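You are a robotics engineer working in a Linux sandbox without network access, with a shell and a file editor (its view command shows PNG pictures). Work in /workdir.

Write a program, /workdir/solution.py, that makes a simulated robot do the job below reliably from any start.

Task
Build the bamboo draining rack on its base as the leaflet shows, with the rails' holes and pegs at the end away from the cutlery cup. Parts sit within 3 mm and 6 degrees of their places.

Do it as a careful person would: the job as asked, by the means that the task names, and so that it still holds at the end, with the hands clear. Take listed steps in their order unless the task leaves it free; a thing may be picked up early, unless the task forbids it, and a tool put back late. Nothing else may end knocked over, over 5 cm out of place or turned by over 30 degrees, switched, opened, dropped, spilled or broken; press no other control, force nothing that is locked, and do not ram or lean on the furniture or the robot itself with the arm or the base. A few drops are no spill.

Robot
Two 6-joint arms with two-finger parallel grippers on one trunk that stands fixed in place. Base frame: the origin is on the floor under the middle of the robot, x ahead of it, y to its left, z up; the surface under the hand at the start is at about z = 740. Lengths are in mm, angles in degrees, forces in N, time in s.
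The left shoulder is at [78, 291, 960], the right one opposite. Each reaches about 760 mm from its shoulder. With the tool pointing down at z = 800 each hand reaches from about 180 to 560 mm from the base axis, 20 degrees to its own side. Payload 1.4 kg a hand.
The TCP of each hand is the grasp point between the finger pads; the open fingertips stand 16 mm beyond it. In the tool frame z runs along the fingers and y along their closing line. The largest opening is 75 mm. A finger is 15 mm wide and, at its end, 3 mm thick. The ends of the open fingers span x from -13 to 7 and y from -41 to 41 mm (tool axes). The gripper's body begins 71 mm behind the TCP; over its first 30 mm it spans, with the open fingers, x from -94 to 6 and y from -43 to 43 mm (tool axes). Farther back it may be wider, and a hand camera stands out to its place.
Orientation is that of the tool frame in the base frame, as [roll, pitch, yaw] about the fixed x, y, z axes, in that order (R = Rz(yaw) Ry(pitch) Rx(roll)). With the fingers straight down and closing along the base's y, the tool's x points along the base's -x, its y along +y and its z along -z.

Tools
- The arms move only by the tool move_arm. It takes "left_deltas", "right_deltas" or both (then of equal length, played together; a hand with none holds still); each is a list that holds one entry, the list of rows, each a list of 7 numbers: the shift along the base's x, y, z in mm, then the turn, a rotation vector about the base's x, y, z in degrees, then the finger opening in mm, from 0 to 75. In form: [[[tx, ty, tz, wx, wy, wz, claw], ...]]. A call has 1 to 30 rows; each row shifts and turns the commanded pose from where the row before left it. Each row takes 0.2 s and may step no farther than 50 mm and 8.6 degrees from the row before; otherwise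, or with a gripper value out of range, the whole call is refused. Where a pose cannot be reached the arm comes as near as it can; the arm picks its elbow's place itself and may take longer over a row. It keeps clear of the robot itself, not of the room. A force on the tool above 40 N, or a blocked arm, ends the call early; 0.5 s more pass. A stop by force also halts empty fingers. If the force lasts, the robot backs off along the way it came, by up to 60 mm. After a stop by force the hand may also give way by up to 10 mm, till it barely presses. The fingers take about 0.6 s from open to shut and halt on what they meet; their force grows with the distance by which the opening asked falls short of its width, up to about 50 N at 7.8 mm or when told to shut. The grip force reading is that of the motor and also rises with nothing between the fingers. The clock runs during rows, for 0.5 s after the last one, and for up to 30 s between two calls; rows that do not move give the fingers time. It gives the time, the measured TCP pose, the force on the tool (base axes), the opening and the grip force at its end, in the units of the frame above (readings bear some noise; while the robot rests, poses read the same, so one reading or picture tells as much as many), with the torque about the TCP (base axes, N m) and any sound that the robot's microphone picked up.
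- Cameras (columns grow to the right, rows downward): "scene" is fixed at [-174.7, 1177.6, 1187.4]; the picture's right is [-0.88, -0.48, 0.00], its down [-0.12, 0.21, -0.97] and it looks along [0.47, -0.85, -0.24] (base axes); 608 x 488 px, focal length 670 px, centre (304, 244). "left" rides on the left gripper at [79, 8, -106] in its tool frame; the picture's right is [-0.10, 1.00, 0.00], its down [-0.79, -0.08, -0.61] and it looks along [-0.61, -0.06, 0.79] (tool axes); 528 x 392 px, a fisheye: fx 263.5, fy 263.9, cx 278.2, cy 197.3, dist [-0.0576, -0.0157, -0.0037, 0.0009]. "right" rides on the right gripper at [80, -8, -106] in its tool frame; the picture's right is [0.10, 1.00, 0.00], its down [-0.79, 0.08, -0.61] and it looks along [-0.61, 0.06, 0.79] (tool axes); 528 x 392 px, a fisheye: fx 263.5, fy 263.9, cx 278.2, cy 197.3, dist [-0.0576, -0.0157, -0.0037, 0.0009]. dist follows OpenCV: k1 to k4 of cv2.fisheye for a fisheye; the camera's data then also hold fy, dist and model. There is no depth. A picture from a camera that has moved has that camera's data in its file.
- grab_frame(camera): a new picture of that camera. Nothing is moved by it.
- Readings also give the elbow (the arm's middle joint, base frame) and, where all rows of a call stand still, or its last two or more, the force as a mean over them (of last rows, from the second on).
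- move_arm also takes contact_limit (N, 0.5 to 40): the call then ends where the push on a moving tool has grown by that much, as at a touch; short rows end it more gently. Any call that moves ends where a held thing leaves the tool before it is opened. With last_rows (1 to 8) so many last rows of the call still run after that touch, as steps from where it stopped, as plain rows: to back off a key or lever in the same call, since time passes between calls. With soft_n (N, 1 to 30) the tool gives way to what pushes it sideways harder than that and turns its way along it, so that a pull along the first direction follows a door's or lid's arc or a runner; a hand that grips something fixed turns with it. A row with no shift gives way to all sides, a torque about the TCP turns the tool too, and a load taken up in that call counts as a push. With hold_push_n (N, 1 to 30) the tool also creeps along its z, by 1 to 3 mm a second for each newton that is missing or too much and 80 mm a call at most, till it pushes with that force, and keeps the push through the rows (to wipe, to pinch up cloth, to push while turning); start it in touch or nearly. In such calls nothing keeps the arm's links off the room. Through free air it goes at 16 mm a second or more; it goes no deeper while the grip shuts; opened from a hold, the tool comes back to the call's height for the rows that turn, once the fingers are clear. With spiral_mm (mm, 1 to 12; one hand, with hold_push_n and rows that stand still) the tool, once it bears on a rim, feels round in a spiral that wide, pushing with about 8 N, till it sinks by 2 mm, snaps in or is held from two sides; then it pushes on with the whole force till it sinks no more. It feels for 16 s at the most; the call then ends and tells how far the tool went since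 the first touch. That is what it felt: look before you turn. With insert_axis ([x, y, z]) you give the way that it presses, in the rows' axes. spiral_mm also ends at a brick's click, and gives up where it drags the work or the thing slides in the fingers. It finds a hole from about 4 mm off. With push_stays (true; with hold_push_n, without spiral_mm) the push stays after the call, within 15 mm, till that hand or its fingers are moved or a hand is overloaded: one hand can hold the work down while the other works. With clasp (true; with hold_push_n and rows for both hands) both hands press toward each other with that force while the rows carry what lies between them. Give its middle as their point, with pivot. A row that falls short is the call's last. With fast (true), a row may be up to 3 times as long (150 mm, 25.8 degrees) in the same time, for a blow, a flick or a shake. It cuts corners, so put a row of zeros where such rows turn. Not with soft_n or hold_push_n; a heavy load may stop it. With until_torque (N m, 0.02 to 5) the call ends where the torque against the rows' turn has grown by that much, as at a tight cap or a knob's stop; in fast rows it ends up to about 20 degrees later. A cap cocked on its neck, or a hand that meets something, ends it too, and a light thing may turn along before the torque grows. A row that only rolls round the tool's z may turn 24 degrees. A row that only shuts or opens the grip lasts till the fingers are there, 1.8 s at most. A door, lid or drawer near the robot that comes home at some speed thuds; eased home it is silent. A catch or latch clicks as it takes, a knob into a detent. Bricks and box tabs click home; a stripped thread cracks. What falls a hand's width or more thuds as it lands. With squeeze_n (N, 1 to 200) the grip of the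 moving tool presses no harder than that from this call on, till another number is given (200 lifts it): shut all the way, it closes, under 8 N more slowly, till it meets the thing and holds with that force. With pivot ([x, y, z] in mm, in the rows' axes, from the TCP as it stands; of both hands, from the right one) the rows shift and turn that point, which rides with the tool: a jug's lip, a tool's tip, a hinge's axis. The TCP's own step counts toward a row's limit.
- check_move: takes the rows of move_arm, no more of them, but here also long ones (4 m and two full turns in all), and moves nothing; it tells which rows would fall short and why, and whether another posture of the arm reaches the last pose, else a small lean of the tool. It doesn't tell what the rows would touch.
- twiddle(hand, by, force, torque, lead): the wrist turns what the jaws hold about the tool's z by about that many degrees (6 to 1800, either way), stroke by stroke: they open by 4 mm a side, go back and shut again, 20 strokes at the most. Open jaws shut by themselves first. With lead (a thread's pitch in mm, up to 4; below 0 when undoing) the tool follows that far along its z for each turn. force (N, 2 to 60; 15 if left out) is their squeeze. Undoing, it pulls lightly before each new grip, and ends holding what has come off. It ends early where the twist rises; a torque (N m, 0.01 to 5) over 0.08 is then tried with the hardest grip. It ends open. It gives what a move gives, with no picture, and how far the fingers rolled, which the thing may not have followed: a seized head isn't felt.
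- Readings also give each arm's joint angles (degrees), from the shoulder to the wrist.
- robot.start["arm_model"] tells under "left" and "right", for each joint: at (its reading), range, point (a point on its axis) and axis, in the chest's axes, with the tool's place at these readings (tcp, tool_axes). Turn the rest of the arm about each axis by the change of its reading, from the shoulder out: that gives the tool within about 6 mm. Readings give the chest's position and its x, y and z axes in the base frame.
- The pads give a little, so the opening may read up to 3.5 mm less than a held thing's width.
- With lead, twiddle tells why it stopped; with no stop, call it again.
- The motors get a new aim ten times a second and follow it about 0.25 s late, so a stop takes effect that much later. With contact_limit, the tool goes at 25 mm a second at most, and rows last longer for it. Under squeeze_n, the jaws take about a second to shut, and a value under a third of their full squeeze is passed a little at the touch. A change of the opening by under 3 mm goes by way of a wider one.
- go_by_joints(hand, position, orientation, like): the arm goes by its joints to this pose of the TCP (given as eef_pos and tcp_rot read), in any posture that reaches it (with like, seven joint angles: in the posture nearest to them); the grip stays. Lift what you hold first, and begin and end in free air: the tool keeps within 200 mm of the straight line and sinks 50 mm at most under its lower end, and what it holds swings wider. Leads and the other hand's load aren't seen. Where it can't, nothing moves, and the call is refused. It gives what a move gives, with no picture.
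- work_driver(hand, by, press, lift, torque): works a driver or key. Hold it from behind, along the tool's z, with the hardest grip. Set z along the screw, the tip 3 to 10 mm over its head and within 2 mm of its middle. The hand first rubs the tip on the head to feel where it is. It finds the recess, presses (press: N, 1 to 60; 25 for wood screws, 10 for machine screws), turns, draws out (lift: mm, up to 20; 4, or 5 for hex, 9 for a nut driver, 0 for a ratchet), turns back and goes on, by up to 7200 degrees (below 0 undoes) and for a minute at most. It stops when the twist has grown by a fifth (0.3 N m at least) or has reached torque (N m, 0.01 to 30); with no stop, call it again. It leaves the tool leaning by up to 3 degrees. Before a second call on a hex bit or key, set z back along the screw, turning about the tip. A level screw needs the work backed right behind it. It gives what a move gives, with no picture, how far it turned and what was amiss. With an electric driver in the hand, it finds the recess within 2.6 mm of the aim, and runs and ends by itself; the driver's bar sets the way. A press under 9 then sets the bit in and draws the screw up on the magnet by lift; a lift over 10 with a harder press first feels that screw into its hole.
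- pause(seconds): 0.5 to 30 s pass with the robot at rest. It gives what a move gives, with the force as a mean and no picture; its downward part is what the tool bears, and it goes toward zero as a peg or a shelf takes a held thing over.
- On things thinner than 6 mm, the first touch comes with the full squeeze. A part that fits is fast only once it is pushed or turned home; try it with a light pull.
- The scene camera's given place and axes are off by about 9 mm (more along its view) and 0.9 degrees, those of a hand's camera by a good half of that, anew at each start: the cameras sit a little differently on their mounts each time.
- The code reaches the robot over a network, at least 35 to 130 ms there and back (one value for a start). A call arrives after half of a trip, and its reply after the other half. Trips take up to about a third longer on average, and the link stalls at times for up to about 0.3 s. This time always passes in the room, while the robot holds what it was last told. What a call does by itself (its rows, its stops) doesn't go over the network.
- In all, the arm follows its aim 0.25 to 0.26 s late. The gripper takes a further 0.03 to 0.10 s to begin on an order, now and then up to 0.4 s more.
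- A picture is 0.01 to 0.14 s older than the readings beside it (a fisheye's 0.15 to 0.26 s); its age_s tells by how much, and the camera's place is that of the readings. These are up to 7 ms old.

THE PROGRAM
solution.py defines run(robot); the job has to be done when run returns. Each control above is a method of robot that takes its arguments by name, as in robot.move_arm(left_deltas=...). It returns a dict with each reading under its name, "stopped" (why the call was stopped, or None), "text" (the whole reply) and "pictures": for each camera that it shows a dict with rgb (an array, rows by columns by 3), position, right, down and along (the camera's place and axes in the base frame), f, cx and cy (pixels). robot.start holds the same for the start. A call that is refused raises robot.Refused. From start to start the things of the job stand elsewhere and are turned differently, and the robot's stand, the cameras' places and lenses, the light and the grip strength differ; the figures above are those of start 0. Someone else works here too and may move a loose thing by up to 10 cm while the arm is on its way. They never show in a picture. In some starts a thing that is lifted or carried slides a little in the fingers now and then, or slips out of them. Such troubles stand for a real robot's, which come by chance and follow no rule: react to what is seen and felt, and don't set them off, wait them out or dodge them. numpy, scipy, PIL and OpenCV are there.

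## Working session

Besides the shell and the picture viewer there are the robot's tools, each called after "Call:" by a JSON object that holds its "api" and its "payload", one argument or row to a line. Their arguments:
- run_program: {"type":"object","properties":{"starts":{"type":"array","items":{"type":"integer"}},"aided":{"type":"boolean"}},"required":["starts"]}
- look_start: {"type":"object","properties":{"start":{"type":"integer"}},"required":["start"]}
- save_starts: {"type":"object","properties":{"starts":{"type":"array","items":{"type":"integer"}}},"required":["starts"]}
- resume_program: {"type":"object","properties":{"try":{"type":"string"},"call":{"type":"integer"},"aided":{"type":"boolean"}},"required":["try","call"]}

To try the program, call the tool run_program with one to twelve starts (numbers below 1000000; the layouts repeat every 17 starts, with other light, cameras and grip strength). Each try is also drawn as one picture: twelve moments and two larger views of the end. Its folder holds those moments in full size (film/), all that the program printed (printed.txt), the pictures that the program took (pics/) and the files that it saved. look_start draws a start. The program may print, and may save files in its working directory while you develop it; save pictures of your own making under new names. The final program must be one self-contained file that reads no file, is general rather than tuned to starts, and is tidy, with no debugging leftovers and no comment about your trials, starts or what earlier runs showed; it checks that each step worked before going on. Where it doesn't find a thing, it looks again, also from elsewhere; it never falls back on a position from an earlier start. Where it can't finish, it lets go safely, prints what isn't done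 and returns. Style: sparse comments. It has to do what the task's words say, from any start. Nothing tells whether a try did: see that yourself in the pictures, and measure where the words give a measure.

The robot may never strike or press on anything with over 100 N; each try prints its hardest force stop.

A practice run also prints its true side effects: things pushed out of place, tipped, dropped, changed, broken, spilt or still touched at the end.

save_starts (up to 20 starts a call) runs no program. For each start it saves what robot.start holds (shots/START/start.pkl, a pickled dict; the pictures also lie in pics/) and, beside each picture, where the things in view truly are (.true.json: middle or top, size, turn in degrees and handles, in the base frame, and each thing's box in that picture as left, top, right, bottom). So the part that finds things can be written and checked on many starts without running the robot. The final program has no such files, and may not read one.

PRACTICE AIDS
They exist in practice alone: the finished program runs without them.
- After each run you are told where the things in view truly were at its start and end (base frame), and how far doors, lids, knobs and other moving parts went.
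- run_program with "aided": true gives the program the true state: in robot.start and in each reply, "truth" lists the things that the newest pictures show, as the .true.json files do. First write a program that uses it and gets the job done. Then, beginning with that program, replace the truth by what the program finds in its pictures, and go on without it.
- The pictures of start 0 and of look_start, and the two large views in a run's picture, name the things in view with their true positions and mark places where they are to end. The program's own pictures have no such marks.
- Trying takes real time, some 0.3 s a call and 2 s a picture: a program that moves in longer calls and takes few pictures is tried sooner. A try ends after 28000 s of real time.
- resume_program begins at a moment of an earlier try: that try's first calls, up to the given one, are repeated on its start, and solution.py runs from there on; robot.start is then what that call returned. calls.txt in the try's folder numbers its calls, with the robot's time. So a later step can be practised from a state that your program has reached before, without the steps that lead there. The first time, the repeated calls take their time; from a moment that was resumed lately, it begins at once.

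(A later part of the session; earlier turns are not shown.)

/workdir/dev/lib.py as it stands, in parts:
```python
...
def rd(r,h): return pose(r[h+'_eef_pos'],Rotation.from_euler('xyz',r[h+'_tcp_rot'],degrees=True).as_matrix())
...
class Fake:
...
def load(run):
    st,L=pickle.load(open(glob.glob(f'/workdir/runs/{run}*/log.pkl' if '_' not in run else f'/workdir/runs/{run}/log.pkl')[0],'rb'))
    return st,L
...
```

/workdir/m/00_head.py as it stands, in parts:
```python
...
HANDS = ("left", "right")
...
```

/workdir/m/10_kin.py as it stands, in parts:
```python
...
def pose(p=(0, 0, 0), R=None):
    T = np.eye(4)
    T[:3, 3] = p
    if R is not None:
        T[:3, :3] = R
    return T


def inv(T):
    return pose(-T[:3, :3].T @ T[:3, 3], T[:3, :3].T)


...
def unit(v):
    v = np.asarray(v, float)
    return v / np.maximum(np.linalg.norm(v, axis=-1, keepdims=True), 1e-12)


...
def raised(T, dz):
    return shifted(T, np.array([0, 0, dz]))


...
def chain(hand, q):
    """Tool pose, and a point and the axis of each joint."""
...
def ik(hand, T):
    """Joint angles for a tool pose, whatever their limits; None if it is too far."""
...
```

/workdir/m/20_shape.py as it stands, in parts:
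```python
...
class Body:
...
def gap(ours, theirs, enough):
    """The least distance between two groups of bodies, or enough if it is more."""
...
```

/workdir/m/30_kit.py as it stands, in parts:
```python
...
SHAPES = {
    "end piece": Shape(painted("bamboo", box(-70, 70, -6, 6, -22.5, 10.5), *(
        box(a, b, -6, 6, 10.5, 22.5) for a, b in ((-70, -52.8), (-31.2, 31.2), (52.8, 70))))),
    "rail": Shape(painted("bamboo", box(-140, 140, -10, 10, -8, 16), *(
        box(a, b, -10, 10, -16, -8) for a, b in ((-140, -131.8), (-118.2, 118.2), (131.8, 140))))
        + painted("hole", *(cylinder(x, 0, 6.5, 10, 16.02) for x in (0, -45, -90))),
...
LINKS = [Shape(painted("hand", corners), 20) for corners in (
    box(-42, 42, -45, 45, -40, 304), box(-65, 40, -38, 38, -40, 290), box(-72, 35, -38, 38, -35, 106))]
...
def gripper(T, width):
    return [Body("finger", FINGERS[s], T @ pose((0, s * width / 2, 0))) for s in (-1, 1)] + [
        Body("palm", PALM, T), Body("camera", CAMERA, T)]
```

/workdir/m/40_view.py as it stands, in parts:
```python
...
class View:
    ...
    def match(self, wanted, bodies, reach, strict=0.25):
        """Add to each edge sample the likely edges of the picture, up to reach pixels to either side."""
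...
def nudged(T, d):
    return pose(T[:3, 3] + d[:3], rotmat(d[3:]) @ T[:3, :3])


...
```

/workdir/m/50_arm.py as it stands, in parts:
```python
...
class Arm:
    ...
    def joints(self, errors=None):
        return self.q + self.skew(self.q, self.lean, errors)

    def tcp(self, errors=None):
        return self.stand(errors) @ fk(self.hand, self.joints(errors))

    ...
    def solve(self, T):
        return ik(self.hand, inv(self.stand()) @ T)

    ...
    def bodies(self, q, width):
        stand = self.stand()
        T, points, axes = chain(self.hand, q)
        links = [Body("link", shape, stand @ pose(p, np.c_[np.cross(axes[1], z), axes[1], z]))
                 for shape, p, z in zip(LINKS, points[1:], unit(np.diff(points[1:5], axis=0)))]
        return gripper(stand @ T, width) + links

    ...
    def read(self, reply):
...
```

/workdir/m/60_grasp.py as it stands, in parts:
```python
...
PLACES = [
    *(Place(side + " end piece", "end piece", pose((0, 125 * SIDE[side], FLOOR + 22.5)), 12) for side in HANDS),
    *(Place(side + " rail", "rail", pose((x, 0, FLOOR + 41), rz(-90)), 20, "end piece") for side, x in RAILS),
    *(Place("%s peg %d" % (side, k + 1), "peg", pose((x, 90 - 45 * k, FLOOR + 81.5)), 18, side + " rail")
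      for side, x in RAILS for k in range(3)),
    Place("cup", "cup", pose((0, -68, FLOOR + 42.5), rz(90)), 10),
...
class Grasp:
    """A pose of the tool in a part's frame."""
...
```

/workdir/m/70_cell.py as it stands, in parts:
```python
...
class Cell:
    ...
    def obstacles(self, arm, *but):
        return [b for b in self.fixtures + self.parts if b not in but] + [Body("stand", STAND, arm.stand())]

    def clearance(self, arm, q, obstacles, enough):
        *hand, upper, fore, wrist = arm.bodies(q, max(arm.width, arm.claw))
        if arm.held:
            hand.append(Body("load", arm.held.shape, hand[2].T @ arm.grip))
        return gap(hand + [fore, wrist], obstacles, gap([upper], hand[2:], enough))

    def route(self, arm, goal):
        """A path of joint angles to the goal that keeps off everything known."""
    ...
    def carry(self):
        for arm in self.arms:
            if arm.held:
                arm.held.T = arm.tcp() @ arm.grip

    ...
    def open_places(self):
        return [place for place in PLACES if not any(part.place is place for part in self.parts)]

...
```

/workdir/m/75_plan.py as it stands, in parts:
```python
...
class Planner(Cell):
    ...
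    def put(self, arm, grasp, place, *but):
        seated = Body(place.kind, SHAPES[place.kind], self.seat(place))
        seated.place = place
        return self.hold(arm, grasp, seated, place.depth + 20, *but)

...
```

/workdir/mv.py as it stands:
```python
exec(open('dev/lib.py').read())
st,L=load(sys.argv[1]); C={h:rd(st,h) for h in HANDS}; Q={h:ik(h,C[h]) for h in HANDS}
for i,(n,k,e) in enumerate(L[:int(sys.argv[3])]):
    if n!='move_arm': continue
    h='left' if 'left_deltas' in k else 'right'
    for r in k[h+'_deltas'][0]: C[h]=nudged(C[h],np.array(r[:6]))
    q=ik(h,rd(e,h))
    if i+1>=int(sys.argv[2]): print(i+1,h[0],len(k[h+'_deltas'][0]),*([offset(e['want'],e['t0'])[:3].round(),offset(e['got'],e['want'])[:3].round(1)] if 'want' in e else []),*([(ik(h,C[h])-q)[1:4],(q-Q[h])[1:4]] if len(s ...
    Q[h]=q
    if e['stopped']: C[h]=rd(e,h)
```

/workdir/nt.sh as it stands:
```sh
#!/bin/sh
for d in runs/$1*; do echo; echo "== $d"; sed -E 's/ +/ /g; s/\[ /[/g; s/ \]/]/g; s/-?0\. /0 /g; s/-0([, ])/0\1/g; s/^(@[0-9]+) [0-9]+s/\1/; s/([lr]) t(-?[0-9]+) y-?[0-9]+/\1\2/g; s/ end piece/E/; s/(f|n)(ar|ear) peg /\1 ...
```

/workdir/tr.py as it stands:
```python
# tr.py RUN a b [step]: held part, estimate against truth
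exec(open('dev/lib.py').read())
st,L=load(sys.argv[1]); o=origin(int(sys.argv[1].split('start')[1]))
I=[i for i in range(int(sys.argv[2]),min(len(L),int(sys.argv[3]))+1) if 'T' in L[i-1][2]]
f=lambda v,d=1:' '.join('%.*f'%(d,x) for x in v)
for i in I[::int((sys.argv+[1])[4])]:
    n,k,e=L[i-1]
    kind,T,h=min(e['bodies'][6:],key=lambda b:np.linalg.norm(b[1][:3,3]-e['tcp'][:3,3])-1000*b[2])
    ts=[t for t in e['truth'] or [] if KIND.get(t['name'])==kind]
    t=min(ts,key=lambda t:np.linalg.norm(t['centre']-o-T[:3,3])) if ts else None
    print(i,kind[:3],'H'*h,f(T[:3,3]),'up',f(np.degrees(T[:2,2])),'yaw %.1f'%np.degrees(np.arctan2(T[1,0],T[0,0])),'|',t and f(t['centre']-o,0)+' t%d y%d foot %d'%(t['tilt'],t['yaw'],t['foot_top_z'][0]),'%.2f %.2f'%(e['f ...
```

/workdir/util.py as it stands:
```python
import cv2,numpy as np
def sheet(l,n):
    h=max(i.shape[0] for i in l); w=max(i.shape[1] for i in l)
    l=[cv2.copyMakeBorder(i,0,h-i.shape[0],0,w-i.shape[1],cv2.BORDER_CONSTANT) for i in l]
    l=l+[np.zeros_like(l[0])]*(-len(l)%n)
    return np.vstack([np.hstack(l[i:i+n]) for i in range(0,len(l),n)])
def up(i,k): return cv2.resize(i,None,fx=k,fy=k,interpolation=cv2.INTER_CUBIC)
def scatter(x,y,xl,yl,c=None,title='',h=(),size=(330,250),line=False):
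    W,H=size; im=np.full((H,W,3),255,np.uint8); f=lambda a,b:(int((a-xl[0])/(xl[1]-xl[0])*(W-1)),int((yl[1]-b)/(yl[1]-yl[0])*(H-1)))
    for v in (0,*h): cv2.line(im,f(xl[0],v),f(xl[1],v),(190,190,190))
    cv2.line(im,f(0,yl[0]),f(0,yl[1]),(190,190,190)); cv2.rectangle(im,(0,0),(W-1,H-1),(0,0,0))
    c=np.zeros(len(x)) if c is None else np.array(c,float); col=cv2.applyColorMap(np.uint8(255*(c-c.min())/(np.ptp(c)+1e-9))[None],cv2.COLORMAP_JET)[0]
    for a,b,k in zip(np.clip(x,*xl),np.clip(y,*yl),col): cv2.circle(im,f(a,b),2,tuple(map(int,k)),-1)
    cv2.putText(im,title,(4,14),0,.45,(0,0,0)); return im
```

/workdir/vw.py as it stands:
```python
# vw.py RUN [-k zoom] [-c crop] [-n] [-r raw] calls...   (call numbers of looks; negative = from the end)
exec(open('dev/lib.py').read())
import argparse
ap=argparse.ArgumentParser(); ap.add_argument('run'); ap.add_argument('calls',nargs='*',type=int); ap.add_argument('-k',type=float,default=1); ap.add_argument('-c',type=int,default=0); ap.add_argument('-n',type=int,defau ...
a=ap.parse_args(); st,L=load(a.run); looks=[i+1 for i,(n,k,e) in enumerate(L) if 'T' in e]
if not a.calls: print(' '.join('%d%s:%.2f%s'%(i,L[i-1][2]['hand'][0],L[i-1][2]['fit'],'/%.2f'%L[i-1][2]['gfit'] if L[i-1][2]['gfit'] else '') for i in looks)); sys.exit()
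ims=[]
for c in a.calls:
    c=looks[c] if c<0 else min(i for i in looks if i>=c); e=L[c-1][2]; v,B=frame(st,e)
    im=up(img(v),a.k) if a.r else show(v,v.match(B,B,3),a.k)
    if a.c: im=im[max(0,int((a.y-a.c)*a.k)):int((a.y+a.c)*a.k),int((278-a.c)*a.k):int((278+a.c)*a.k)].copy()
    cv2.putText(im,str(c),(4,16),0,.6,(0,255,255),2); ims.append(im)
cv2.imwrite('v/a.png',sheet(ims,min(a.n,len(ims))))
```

View /workdir/runs/013_start39/film.png

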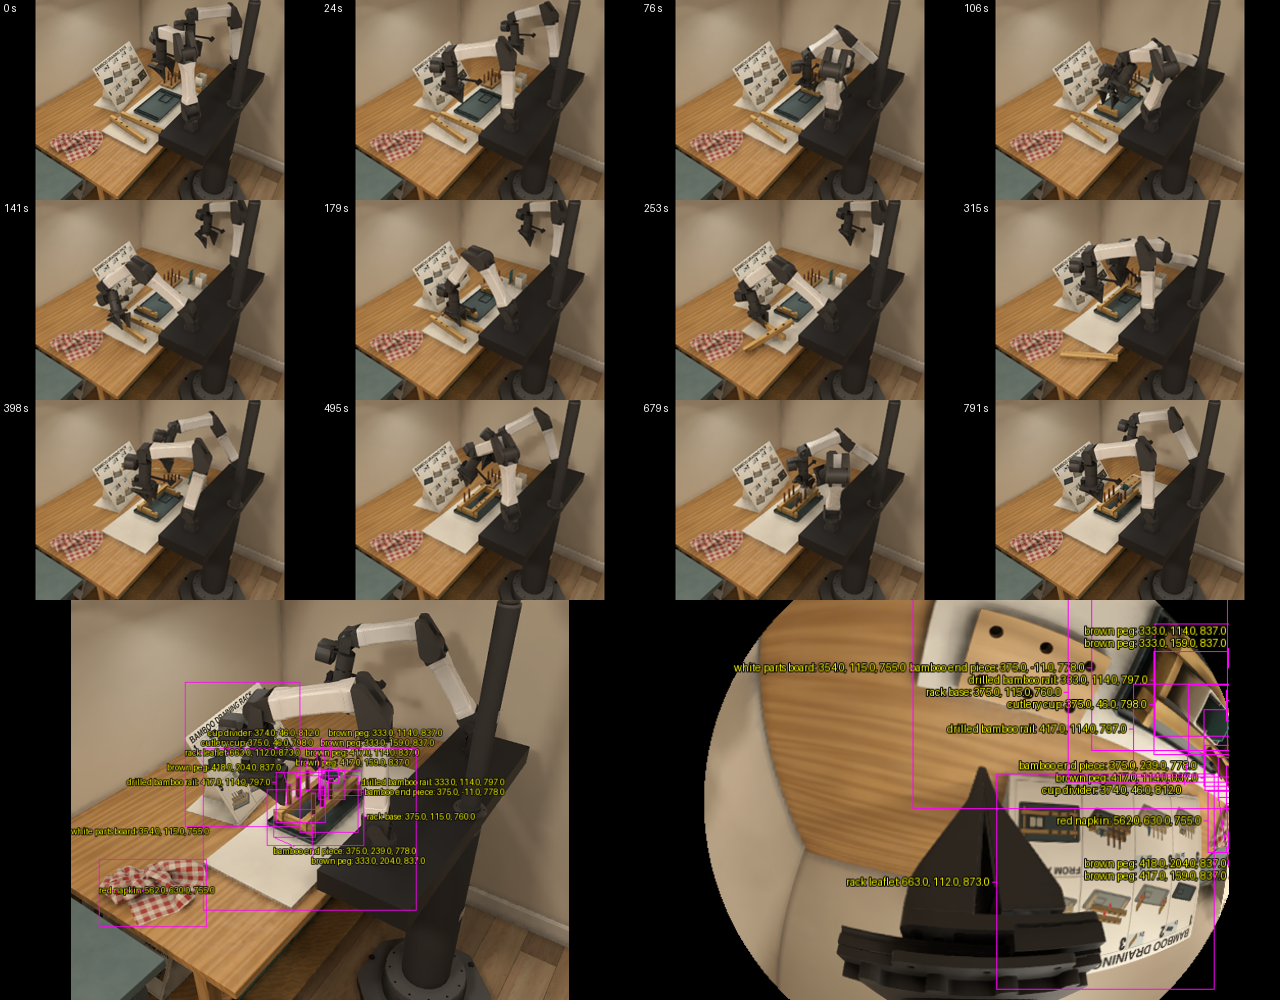

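```bash
cd /workdir && ./nt.sh 013_start39 300; python mv.py 013_start39 65 135; python tr.py 013_start39 65 135
```

```text
== runs/013_start39
stock 8 missing []  @24 rightE 62.4 r0>r0 *-2,1 ok0.7  @43 leftE 62.4 r39>r39 *1,0 *2,-1 ok0.8  @65 nR 20 l0>l0  
TROUBLE 80 the left hand missed the rail stock 4 missing []  @90 nR 20 l0>l0  
TROUBLE 101 the left hand missed the rail stock 4 missing ['rail'] stock 12 missing ['rail']  @129 fR 20 l-19>l-19 *-3,0 *-1,0 *0,1 ok0.7  @161  
TROUBLE 161 no rail was found stock 4 missing ['rail', 'divider'] stock 12 missing []  @190 nR 32 l0>l-32>r19>r9 GRIP1 213 [0.8 1.2 0.6] *0,-2 ok0.6  @220 fp1 12 l19>l20 *-1,-1 ok0.7  @239 fp2 12 l30>l30 *0,-1 ok0.8  @259 fp3 12 l30>l30 GRIP2 270 [-1.6 -2. -0.4] *-1,-1 ok0.7  @278 np1 12 l40>l39 *0,-1 ok0.8  @297 np2 12 l40>l39 *0,-1 ok0.8  @319 np3 12 r19>r20 *1,0 ok0.7  @338 cup 52 r0>r0 *0,-1 *0,0 ok0.7  @359 divider 3 r19>r19 *-1,0 ok0.7 stock 2 missing ['divider']  @384  
TROUBLE 384 no divider was found stock 4 missing ['divider'] stock 12 missing ['divider']  @410  
TROUBLE 410 no divider was found  
66 r 22 [ -75. -621.  158.] [ 4.2  1.  -7.5] 74.9 
67 l 12 [ 103.   55. -118.] [-5.9 78.2 26.7] 39.9 
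69 l 26 [  5. -77. -66.] [ -9.2 138.7  89. ] 39.9 
71 l 30 39.9 
72 l 7 [   9. -139.  -89.] [-12.  127.2  76. ] 39.9 
73 l 30 39.9 
74 l 5 [  12. -127.  -76.] [-12.6 135.7  84.9] 39.9 
75 l 30 39.9 
76 l 8 [  13. -136.  -85.] [-14.4 129.1  74.7] 39.9 
77 l 30 39.9 
78 l 5 [  14. -129.  -75.] [-17.2 144.2  82.9] 39.9 
79 l 2 0.0 
80 l 2 39.9 
81 l 12 [-0. -0. 30.] [  1.2   9.3 -20.1] 39.9 
82 l 9 [ 17. -17.  56.] [ -1.3  10.2 -26.3] 0.0 
84 l 15 [-6. 14. 26.] [ -1.   11.3 -28.1] 0.0 
86 l 9 [ -59. -105.   87.] [ -1.1   9.9 -24. ] 0.0 
87 r 23 [  7. 671. -98.] [ 4.1 -0.9 -5.6] 0.0 
89 r 4 [-5.  1.  6.] [ 2.8 -2.  -6.4] 0.0 
91 r 23 [ -14. -670.  111.] [ 3.2  0.7 -4.7] 0.0 
92 l 8 [  67.  -77. -144.] [ -2.3  12.3 -16.1] 39.9 
94 l 9 [  4. -15. -24.] [-6.5 -0.5 -7.6] 39.9 
96 l 6 [7. 2. 7.] [-6.2 -2.5 -7.2] 39.5 
97 l 5 [6. 2. 7.] [-6.2 -3.  -7.2] 39.5 
98 l 5 [6. 3. 7.] [-6.2 -3.  -7.1] 39.5 
99 l 5 [6. 3. 7.] [-5.8 -2.7 -7. ] 39.5 
100 l 2 31.5 
101 l 2 39.5 
102 l 7 [-0.  0. 30.] [  4.6   6.9 -18.4] 39.5 
103 l 16 [ 11. -19. 144.] [  5.1  11.2 -20.3] 31.5 
105 l 15 [-6. 15. 21.] [  5.2  12.1 -16.4] 31.5 
107 l 7 [-83.  44.  78.] [  3.6  10.4 -14.9] 31.5 
108 r 22 [ -36.  634. -101.] [ 3.1 -0.  -4.3] 0.0 
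110 r 9 [ 59. -32.   5.] [ 0.4  0.9 -7.2] 0.0 
112 r 21 [ -30. -602.  113.] [ 0.7  0.8 -2.1] 0.0 
113 l 10 [  27. -243.  -27.] [  3.    7.4 -17.7] 31.5 
115 l 8 [ 30. 179.  18.] [  3.3   6.5 -16.6] 31.5 
117 l 7 [-15. 156.  17.] [  1.5   7.1 -17.4] 31.5 
119 l 7 [ -52. -124.   59.] [  4.4   7.1 -12.4] 31.5 
120 r 15 [ -9. 421. -44.] [ 2.  -0.2 -4.2] 0.0 
122 r 7 [  15. -147.   10.] [-0.1 -0.1 -3.7] 0.0 
124 r 9 [  11. -197.    4.] [ 1.3  1.4 -2. ] 0.0 
126 r 8 [136. -10.   2.] [ 1.   1.4 -2.4] 0.0 
128 r 7 [  7. 131.  -3.] [-0.9 -0.9 -2. ] 0.0 
130 r 10 [-164. -199.   49.] [ 0.7  1.2 -0.4] 0.0 
131 l 10 [  96.    7. -158.] [  4.2   7.2 -13.1] 40.2 
133 l 8 [ -4.  -8. -28.] [-0.8  6.1 -4.9] 40.2 
135 l 4 [ 1. -6.  5.] [ 3.7  4.6 -3.5] 40.2 
65 end  1.8 124.8 778.2 up 0.1 -0.4 yaw -0.2 | 0 125 778 t0 y0 foot 756 0.67 0.00
68 rai  11.0 291.6 768.6 up -0.0 -0.0 yaw 170.9 | 11 291 768 t0 y171 foot 752 0.76 0.00
70 rai  11.0 291.6 768.6 up -0.0 -0.0 yaw 170.9 | 11 291 768 t0 y171 foot 752 0.69 0.00
83 rai  11.0 291.6 768.6 up -0.0 -0.0 yaw 170.9 | 11 291 768 t0 y171 foot 752 0.76 0.00
85 rai  11.0 291.6 768.6 up -0.0 -0.0 yaw 170.9 | 11 291 768 t0 y171 foot 752 0.66 0.00
88 end  0.3 126.0 778.5 up -0.0 0.0 yaw -0.4 | 0 125 778 t0 y0 foot 756 0.78 0.00
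90 end  0.2 126.2 778.5 up -0.0 0.0 yaw -0.3 | 0 125 778 t0 y0 foot 756 0.78 0.00
93 rai  -20.2 209.6 768.1 up 0.1 0.0 yaw 0.0 | -20 208 769 t7 y0 foot 752 0.68 0.00
95 rai  -19.6 208.0 768.2 up -0.0 -0.3 yaw 0.5 | -20 201 762 t90 y-1 foot 752 0.68 0.00
104 rai  -19.6 208.0 768.2 up -0.0 -0.3 yaw 0.5 | 11 291 768 t0 y171 foot 752 0.64 0.00
106 rai  -19.6 208.0 768.2 up -0.0 -0.3 yaw 0.5 | 11 291 768 t0 y171 foot 752 0.59 0.00
109 end  0.4 124.8 778.5 up -0.0 0.0 yaw -0.3 | 0 125 778 t0 y0 foot 756 0.73 0.00
111 end  0.4 125.1 778.5 up -0.0 0.0 yaw -0.3 | 0 125 778 t0 y0 foot 756 0.78 0.00
114 end  0.5 125.1 778.5 up -0.0 0.0 yaw -0.3 | 0 125 778 t0 y0 foot 756 0.62 0.00
116 rai  11.0 291.6 768.6 up -0.0 -0.0 yaw 170.9 | 11 291 768 t0 y171 foot 752 0.64 0.00
118 rai  11.0 291.6 768.6 up -0.0 -0.0 yaw 170.9 | 11 291 768 t0 y171 foot 752 0.60 0.00
121 end  0.3 -125.5 778.5 up 0.0 -0.0 yaw -0.2 | 1 -125 778 t0 y180 foot 756 0.61 0.00
123 div  -35.0 -325.9 804.6 up 0.1 -0.1 yaw 89.9 | -35 -325 804 t0 y-90 foot 752 0.70 0.00
125 div  -35.0 -325.9 804.6 up 0.1 -0.1 yaw 89.9 | -35 -325 804 t0 y-90 foot 752 0.65 0.00
127 peg  100.2 -305.6 794.5 up 0.2 0.1 yaw -0.0 | 100 -305 794 t0 y90 foot 752 0.55 0.00
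129 peg  100.2 -305.6 794.5 up 0.2 0.1 yaw -0.0 | 100 -305 794 t0 y90 foot 752 0.64 0.00
132 rai  11.0 291.6 768.6 up -0.0 -0.0 yaw 170.9 | 11 291 768 t0 y171 foot 752 0.64 0.00
134 rai  11.8 291.2 768.1 up -0.0 0.0 yaw 170.7 | 11 291 768 t0 y171 foot 752 0.63 0.00
```

```bash
cd /workdir && cat > t17.py <<'E'
exec(open('dev/lib.py').read())
st,L=load(sys.argv[1]); C={h:rd(st,h) for h in HANDS}
for i,(n,k,e) in enumerate(L[:int(sys.argv[3])]):
    if n!='move_arm': continue
    h='left' if 'left_deltas' in k else 'right'
    P=[]
    for r in k[h+'_deltas'][0]: C[h]=nudged(C[h],np.array(r[:6])); P.append(ik(h,C[h]))
    if i+1>=int(sys.argv[2]) and h=='left':
        print(i+1,'cmd',P[-1].round(1),'got',np.delete(e[h+'_joint angles'],2))
        if len(sys.argv)>4 and i+1==int(sys.argv[4]): print(np.array(P).round(1)); print(e['text'])
E
python t17.py 013_start39 40 100 67
```

```text
44 cmd [-21.5   5.2  98.6  77.6  90.6  -1.3] got [-21.1   5.1  98.9  77.   91.2  -0.7]
53 cmd [ 52.9 -22.6 146.2  37.5 137.3  64.3] got [ 25.2 -18.4 131.4  58.3 119.4  41.4]
67 cmd [ -4.6  26.2 112.7  41.3  89.6  -4.3] got [ -8.7  41.5  89.   69.9 107.  -12.9]
[[ 44.9 -23.4 143.   42.  130.5  57. ]
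 [ 36.9 -22.1 139.1  46.5 124.5  50. ]
 [ 29.4 -19.2 134.8  51.1 119.8  43.3]
 [ 22.5 -15.1 130.1  55.8 116.3  37.2]
 [ 18.3  -8.7 127.4  53.5 112.1  30.7]
 [ 13.6  -1.6 124.5  51.  107.5  23.6]
 [  8.9   5.5 121.5  48.5 102.9  16.5]
 [  4.3  12.6 118.5  46.   98.3   9.4]
 [ -0.3  19.7 115.5  43.5  93.8   2.2]
 [ -3.5  24.5 113.4  41.8  90.7  -2.6]
 [ -4.6  26.2 112.7  41.3  89.6  -4.3]
 [ -4.6  26.2 112.7  41.3  89.6  -4.3]]
time: 127.9
left_eef_pos: [347.6, 402.9, 843.6]
left_tcp_rot: [168.1, -23.6, 175.3]
left_ft_force: [-3.9, -1.0, 0.3]
left_torque: [0.02, 0.05, 0.04]
left_gripper_width: 39.9
left_gripper_force: 0.1
left_joint angles: [-8.7, 41.5, 0.0, 89.0, 69.9, 107.0, -12.9]
left_elbow: [253.1, 329.9, 1158.1]
right_eef_pos: [304.1, -399.5, 975.1]
right_tcp_rot: [-177.5, 3.8, 159.2]
right_ft_force: [3.0, -1.3, -0.4]
right_torque: [0.04, -0.03, 0.08]
right_gripper_width: 74.9
right_gripper_force: 0.1
right_joint angles: [-20.6, 4.2, 0.0, 100.8, 71.2, 92.6, 0.2]
right_elbow: [97.0, -313.9, 1222.8]
left joints allow a turn about the tool's z of: [100.0, -130.0]
chest position: [-0.1, 0.2, 960.0]
chest axes: [[1.0, 0.0, 0.0], [0.0, 1.0, 0.0], [0.0, 0.0, 1.0]]
69 cmd [ -4.6  31.2 117.3  32.2  89.6  -3.5] got [-12.6  53.7  73.   87.  122.  -15.1]
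71 cmd [ -6.1  31.1 111.8  39.6  91.3  -5.4] got [-12.7  53.8  73.   87.1 122.5 -15.1]
72 cmd [ -4.8  28.8 118.3  30.5  87.9  -2.5] got [-12.1  52.   77.3  82.5 118.6 -15.6]
73 cmd [ -6.2  29.6 115.6  34.2  88.4  -3.6] got [-12.8  53.   73.6  87.  122.7 -15.7]
74 cmd [ -5.4  28.3 119.3  28.8  86.6  -1.8] got [-12.5  52.9  75.3  85.3 121.  -15.9]
75 cmd [ -7.5  30.5 112.7  38.3  89.3  -4.7] got [-13.4  53.2  74.   87.2 123.9 -16.1]
76 cmd [ -5.9  27.8 120.4  27.   85.3  -1.1] got [-12.4  51.5  78.4  81.6 118.8 -16.2]
77 cmd [ -7.3  28.6 117.8  30.9  85.9  -2.2] got [-13.8  53.7  73.9  87.2 124.7 -16.5]
78 cmd [ -6.5  27.4 121.5  25.2  84.   -0.3] got [-13.5  53.6  75.6  85.3 122.7 -16.6]
79 cmd [ -6.5  27.4 121.5  25.2  84.   -0.3] got [-13.5  53.6  75.6  85.3 122.5 -16.6]
80 cmd [ -6.5  27.4 121.5  25.2  84.   -0.3] got [-13.4  53.4  75.7  85.  122.5 -16.6]
81 cmd [-15.7  47.4  72.4  87.3 114.5 -14.5] got [-14.   53.5  74.3  86.9 125.1 -16.7]
82 cmd [-24.   29.5  81.6  75.4  87.  -37.9] got [-20.3  31.8  86.2  71.2 100.7 -41.9]
84 cmd [-37.9  25.   89.8  65.7  83.   29. ] got [-37.9  39.7  73.9  79.   87.8  19.5]
86 cmd [-24.8  -3.6 107.5  67.2  82.6   2.5] got [-22.5   6.1 103.2  72.2  91.8  -2.8]
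92 cmd [ -7.1  21.7 120.9  31.3  81.6   0. ] got [ -5.3  28.9 112.5  41.3  91.9  -5.5]
94 cmd [ -6.7  27.4 123.9  22.   82.3   1.4] got [ -4.   33.2 114.8  35.3  89.4  -4.1]
96 cmd [ -6.2  24.8 124.5  21.   83.6   2.3] got [ -3.2  32.8 115.3  34.6  91.   -2.6]
97 cmd [ -6.5  24.4 124.7  20.5  83.7   1.7] got [ -3.2  32.6 115.6  34.2  91.   -2.7]
98 cmd [ -6.6  24.1 124.5  20.3  83.8   1.7] got [ -3.3  32.4 115.8  33.9  91.   -2.7]
99 cmd [ -6.7  23.7 124.4  20.3  84.    1.8] got [ -3.3  32.4 115.8  33.9  91.   -2.6]
100 cmd [ -6.7  23.7 124.4  20.3  84.    1.8] got [ -3.3  32.3 115.8  33.7  91.4  -2.7]
```

```bash
cd /workdir && python t17.py 013_start39 53 53 53 | cut -c1-600; cat > t18.py <<'E'
exec(open('dev/lib.py').read())
import re,collections
C=collections.Counter(); K=collections.Counter()
for f in sorted(glob.glob('runs/01[0-9]*/log.pkl')):
    st,L=pickle.load(open(f,'rb'))
    for i,(n,k,e) in enumerate(L):
        K.update(e.keys())
        for l in e['text'].split('\n'):
            if not re.match(r'(time|left_|right_|chest)',l): 
                s=re.sub(r'-?[\d.]+','#',l)[:260]
                if C[s]==0: print(f[5:-8],i+1,l[:300])
                C[s]+=1
print(C.most_common()); print(K)
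E
python t18.py | cut -c1-2500
```

```text
53 cmd [ 52.9 -22.6 146.2  37.5 137.3  64.3] got [ 25.2 -18.4 131.4  58.3 119.4  41.4]
[[-20.8   0.8 102.5  76.3  91.2  -0.6]
 [-17.6  -3.6 107.6  75.1  93.5   2.4]
 [-10.6  -6.1 111.5  72.3  97.8   8.8]
 [ -3.6  -8.5 115.4  69.5 102.1  15.1]
 [  3.4 -11.  119.3  66.7 106.4  21.5]
 [ 10.4 -13.5 123.3  63.9 110.6  27.9]
 [ 17.4 -15.9 127.2  61.1 114.9  34.3]
 [ 24.5 -18.4 131.1  58.3 119.2  40.7]
 [ 31.5 -20.9 135.   55.5 123.5  47.1]
 [ 38.5 -23.3 138.9  52.8 127.7  53.5]
 [ 45.5 -25.7 142.8  50.  132.   59.9]
 [ 52.4 -28.1 146.6  47.3 136.2  66.1]
 [ 57.3 -29.2 149.3  44.  139.4  70.3]
 [ 53.8 -23.8 146.8  39.2 137.6  65.6]
 [ 52.9 -22.6 146.2  37.5 137.3  64.3]
 [ 52.9 -22.6 146.2  37.5 137.3  64.3]]
time: 103.7
left_eef_pos: [254.4, 270.8, 934.5]
left_tcp_rot: [162.9, 25.8, -165.4]
left_ft_force: [6.5, -1.6, 2.5]
left_torque: [-0.04, 0.17, -0.1]
left_gripper_width: 0.0
left_gripper_force: 44.2
left_joint angles: [25.2, -18.4, 0.0, 131.4, 58.3, 119.4, 41.4]
left_elbow: [3.1, 327.0, 1211.0]
left hand out of reach, approached as far as the arm can: row 9 (row 9: the arm would meet the other arm; short by 13.0 mm and 5.0 degrees)
right_eef_pos: [370.8, 243.2, 851.5]
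right_tcp_rot: [-176.1, 42.9, -88.9]
right_ft_force: [-4.0, -7.9, -0.7]
right_torque: [-0.02, -0.01, 0.0]
right_gripper_width: 61.9
right_gripper_force: 56.5
right_joint angles: [56.9, 62.2, 0.0, 46.8, 31.6, 71.1, -25.8]
right_elbow: [198.4, -87.9, 1083.1]
left joints allow a turn about the tool's z of: [0.0, -80.0]
chest position: [-0.1, 0.2, 960.0]
chest axes: [[1.0, 0.0, 0.0], [0.0, 1.0, 0.0], [0.0, 0.0, 1.0]]
010_start1 1 taken
010_start1 5 right joints allow a turn about the tool's z of: [120.0, -120.0]
010_start1 6 left joints allow a turn about the tool's z of: [130.0, -110.0]
010_start1 351 heard: thud
010_start1 789 right hand out of reach, approached as far as the arm can: row 4 (row 4: joint 4 at its end (1 is at the shoulder); short by 8.0 mm and 0.0 degrees)
012_start0 464 heard: thud, thud, thud
012_start12 32 stopped in row 7 (right hand): the held thing left the tool; the commanded pose is now the measured one
013_start39 53 left hand out of reach, approached as far as the arm can: row 9 (row 9: the arm would meet the other arm; short by 13.0 mm and 5.0 degrees)
013_start39 63 right hand out of reach, approached as far as the arm can: row 3 (row 3: the arm would meet the other arm; short by 4.0 mm and 0.0 degrees)
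013_start39 69 left hand out of reach, approached as far as the arm can: row 3 (row 3: joint 4 at its end (1 is at the shoulder); short by 9.0 mm and 3.0 degrees)
[("right joints allow a turn about the tool's z of: [#, #]", 1818), ('taken', 1685), ("left joints allow a turn about the tool's z of: [#, #]", 1499), ('left hand out of reach, approached as far as the arm can: row # (row #: joint # at its end (# is at the shoulder); short by # mm and # degrees)', 6), ('heard: thud', 1), ('right hand out of reach, approached as far as the arm can: row # (row #: joint # at its end (# is at the shoulder); short by # mm and # degrees)', 1), ('heard: thud, thud, thud', 1), ('stopped in row # (right hand): the held thing left the tool; the commanded pose is now the measured one', 1), ('left hand out of reach, approached as far as the arm can: row # (row #: the arm would meet the other arm; short by # mm and # degrees)', 1), ('right hand out of reach, approached as far as the arm can: row # (row #: the arm would meet the other arm; short by # mm and # degrees)', 1)]
Counter({'stopped': 5002, 'text': 5002, 'truth': 5002, 'hand': 4684, 'time': 3317, 'left_eef_pos': 3317, 'left_tcp_rot': 3317, 'left_ft_force': 3317, 'left_torque': 3317, 'left_gripper_width': 3317, 'left_gripper_force': 3317, 'left_joint angles': 3317, 'left_elbow': 3317, 'right_eef_pos': 3317, 'right_tcp_rot': 3317, 'right_ft_force': 3317, 'right_torque': 3317, 'right_gripper_width': 3317, 'right_gripper_force': 3317, 'right_joint angles': 3317, 'right_elbow': 3317, 'chest position': 3317, 'chest axes': 3317, 't0': 3077, 'want': 3077, 'got': 3077, "right joints allow a turn about the tool's z of": 1818, 'taken': 1685, 'pic': 1685, 'T': 1607, 'white': 1607, 'fit': 1607, 'gfit': 1607, 'tcp': 1607, 'width': 1607, 'bodies':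 1607, "left joints allow a turn about the tool's z of": 1499, 'left_mean force': 216, 'right_mean force': 216, 'left hand out of reach, approached as far as the arm can': 7, 'heard': 2, 'right hand out of reach, approached as far as the arm can': 2, 'stopped in row 7 (right hand)': 1})
```

```bash
cd /workdir && cat > t19.py <<'E'
exec(open('dev/lib.py').read())
names=['f','f','palm','cam','upper','fore','wrist']
def bod(h,q,w):
    T, points, axes = chain(h, q)
    links = [Body("link", shape, pose(p, np.c_[np.cross(axes[1], z), axes[1], z])) for shape, p, z in zip(LINKS, points[1:], unit(np.diff(points[1:5], axis=0)))]
    return gripper(T,w)+links
R=[]
for f in sorted(glob.glob('runs/01[23]*/log.pkl')):
    st,L=pickle.load(open(f,'rb')); last=None
    for i,(n,k,e) in enumerate(L):
        if n!='move_arm': continue
        A,B=(bod(h,np.delete(e[h+'_joint angles'],2),e[h+'_gripper_width']) for h in HANDS)
        if gap(A,B,60)>=60: continue
        G=np.array([[gap([a],[b],80) for b in B] for a in A]); a,b=np.unravel_index(G.argmin(),G.shape)
        bad='other arm' in e['text']
        if bad or (last is None or abs(G.min()-last)>8) and G.min()<40: print(f[5:-8],i+1,names[a],names[b],round(G.min()),'BAD'*bad); last=G.min()
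        if bad: print(G.round())
E
python t19.py | tr '\n' ';' | sed 's/_start/_/g; s/  */ /g' | cut -c1-4000; python vw.py 013_start39 54 55 64 65 -r
```

```text
012_12 41 wrist upper 33 ;012_12 73 f f 12 ;012_12 79 f f 31 ;012_3 54 cam f 26 ;012_3 57 cam f 13 ;012_3 63 cam f 32 ;012_3 465 wrist upper 22 ;012_9 83 f f 38 ;012_9 90 palm f 30 ;013_0 64 palm fore 38 ;013_0 67 palm fore 29 ;013_0 72 palm fore 38 ;013_29 54 f cam 18 ;013_29 58 f f 8 ;013_29 62 f f 28 ;013_29 84 fore palm 40 ;013_29 104 fore palm 29 ;013_29 151 f wrist 38 ;013_39 53 f palm 12 BAD;[[70. 22. 12. 75. 80. 51. 32.]; [76. 24. 26. 79. 80. 69. 45.]; [67. 41. 23. 61. 80. 25. 17.]; [80. 80. 70. 80. 80. 80. 80.]; [80. 80. 80. 80. 80. 80. 80.]; [80. 80. 80. 80. 80. 62. 62.]; [80. 80. 38. 80. 80. 15. 15.]];013_39 63 f palm 15 BAD;[[78. 19. 15. 77. 80. 52. 28.]; [80. 21. 28. 80. 80. 69. 48.]; [75. 44. 28. 66. 80. 26. 21.]; [80. 80. 68. 80. 80. 80. 80.]; [80. 80. 80. 80. 80. 80. 80.]; [80. 80. 80. 80. 80. 63. 66.]; [80. 80. 44. 80. 80. 17. 17.]];013_39 87 palm f 39 ;013_39 201 f f 28 ;013_39 312 wrist f 38 ;013_39 347 f wrist 24 ;013_39 372 f wrist 33 ;013_42 36 f fore 38 ;013_42 107 fore palm 29 ;013_42 193 f wrist 37 ;013_42 255 palm fore 29 ;013_42 261 palm fore 17 ;013_42 288 f wrist 39 ;
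```

View /workdir/v/a.png

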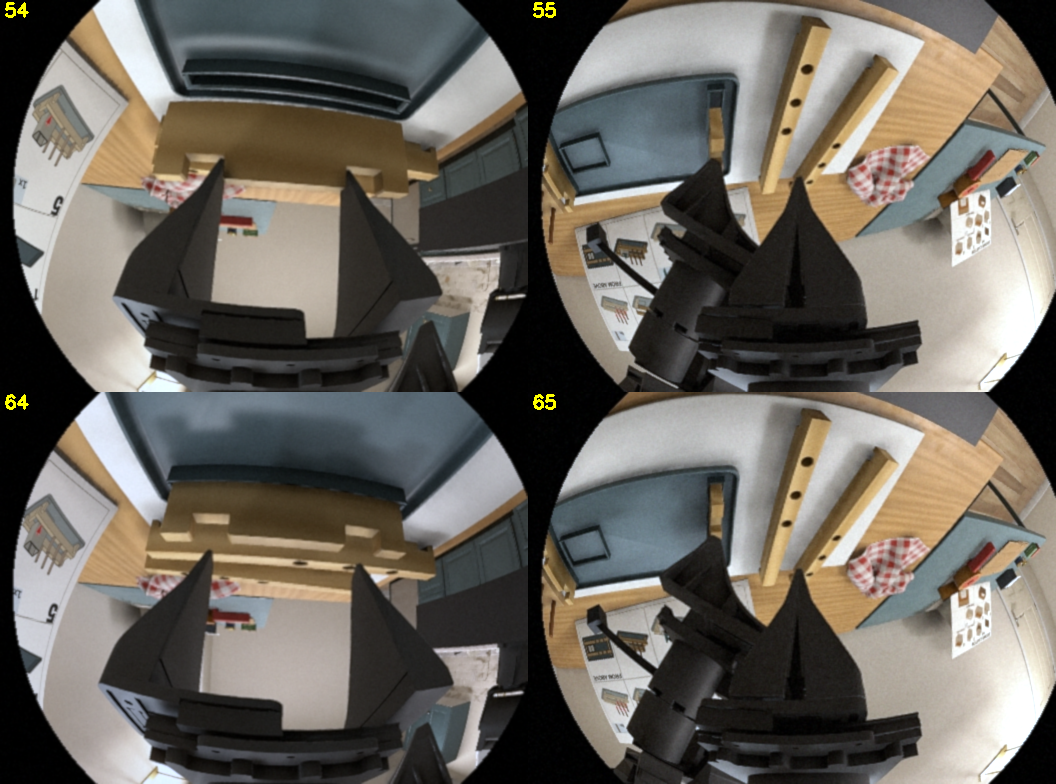

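```bash
cd /workdir && cat >> dev/lib.py <<'E'
def cellat(run,call,cls=None):
    """The cell as it was at this call (arm errors from the last saved state)."""
    st,L=load(run); c=(cls or Builder)(Fake(st))
    n=max(k for k in (int(f.split('state')[1][:-4]) for f in glob.glob(f'/workdir/runs/{run}/state*.pkl')) if k<=call)
    arms,parts,c.base.T,c.base.doubt=pickle.load(open(f'/workdir/runs/{run}/state{n}.pkl','rb'))
    for a,d in zip(c.arms,arms): a.__dict__.update(d)
    for kind,T,doubt,name in parts:
        c.parts.append(Body(kind,SHAPES[kind],T,doubt)); c.parts[-1].place=next((p for p in PLACES if p.name==name),None)
    e=[e for k,_,e in L[:call] if k=='move_arm'][-1]
    for a in c.arms: a.aim=rd(e,a.hand); a.read(e); a.claw=a.width
    e=[e for k,_,e in L[:call] if 'T' in e][-1]
    if call>n and len(e['bodies'])-6==len(c.parts):
        for p,b in zip(c.parts,e['bodies'][6:]): p.T=b[1]
    return c,st,L
E
cat > t20.py <<'E'
exec(open('dev/lib.py').read())
c,st,L=cellat('013_start0',50); arm=c.arms[1]
part=min(c.parts,key=lambda p:np.linalg.norm(p.T[:3,3]-arm.tcp()[:3,3])); grip=inv(arm.tcp())@part.T
arm.read(L[50][2]); arm.held=part; arm.grip=grip; c.carry(); arm.claw=0
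print(arm.tcp().round(2),part.T[:3,3],[p.name for p in c.open_places()][:2])
pl=c.open_places()[0]; h=c.put(arm,Grasp(inv(grip),12),pl,part); print(h and h.cost)
goal=arm.solve(raised(h.T,32)@inv(grip)); o=c.arms[0]
obs=c.obstacles(arm,part)+o.bodies(o.joints(),o.width)
print(arm.joints(),goal)
for t in np.linspace(0,1,11):
    q=arm.joints()*(1-t)+goal*t
    print(t.round(1),[(b.kind,round(c.clearance(arm,q,[b],25))) for b in obs if c.clearance(arm,q,[b],25)<c.clearance(arm,q,[],25)],round(c.clearance(arm,q,[],25)))
print(c.route(arm,goal) is None)
E
./nt.sh 013_start0 200 | cut -c1-600; python t20.py
```

```text
== runs/013_start0
stock 8 missing []  @24 leftE 12 l20>l20 *-1,0 ok0.6  @44 rightE 62.4 r19>r20  
TROUBLE 51 no free way for the right arm stock 4 missing []  @61 *0,-1 ok0.8  @74 nR 20 l0>l0 GRIP2 85 [0.3 2.8 -0.1] *-1,1 ok0.7  @93 fR 20 l10>l9 GRIP2 104 [0.6 3.9 -0.3] *-1,2 ok0.8  @112 fp1 12 l40>l40 *1,-2 *0,0 ok0.7  @135 fp2 12 l49>l49 GRIP2 150 [-0.3 -1.3 -2.5] *0,-1 ok0.8  @158 fp3 12 l59>l60 *-1,-1 ok0.7  @180 np1 12 l59>l59 *0,-1 ok0.8  @200 np2 12 r39>r40 *1,2 *-2,0 ok0.7  @221 np3 12 r29>r30 GRIP2 232 [-2.4 -1.6 0.7] *-1,0 *-2,1 *-2,0 ok0.7  @246 cup 2.3 r20>r19 *0,1 ok0.7  @265 divider 3 r39>r39 *-1,-1 ok0.7 stock 2 missing []  OPEN: []  
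[[  -0.94   -0.04    0.34  139.98]
 [  -0.04    1.      0.01 -329.14]
 [  -0.34   -0.     -0.94  828.68]
 [   0.      0.      0.      1.  ]] [ 143.45 -329.19  799.12] ['right end piece', 'far rail']
0.5745343994054553
[ 8.35 70.03 31.31 60.12 91.93  5.98] [ 32.69  52.4   61.4   55.73  72.7  -55.31]
0.0 [('board', 25), ('block', 14), ('leaflet', 17), ('peg', 18)] 25
0.1 [('block', 8), ('peg', 9), ('peg', 19)] 25
0.2 [('block', 9), ('peg', 5), ('peg', -5), ('peg', 13)] 25
0.3 [('block', 10), ('leaflet', 25), ('peg', 15), ('peg', 7), ('peg', -6), ('peg', 9)] 25
0.4 [('block', 11), ('peg', 5), ('peg', 4), ('peg', -6), ('peg', 18)] 25
0.5 [('base', 16), ('block', 12), ('peg', -1), ('peg', 10), ('peg', -2)] 25
0.6 [('base', 6), ('block', 13), ('peg', 4), ('peg', -4), ('peg', 13)] 25
0.7 [('base', 3), ('block', 14), ('peg', 12), ('peg', -6)] 25
0.8 [('base', 4), ('block', 16), ('peg', 20), ('peg', 10)] 25
0.9 [('base', 4)] 25
1.0 [('base', 12)] 25
True
```

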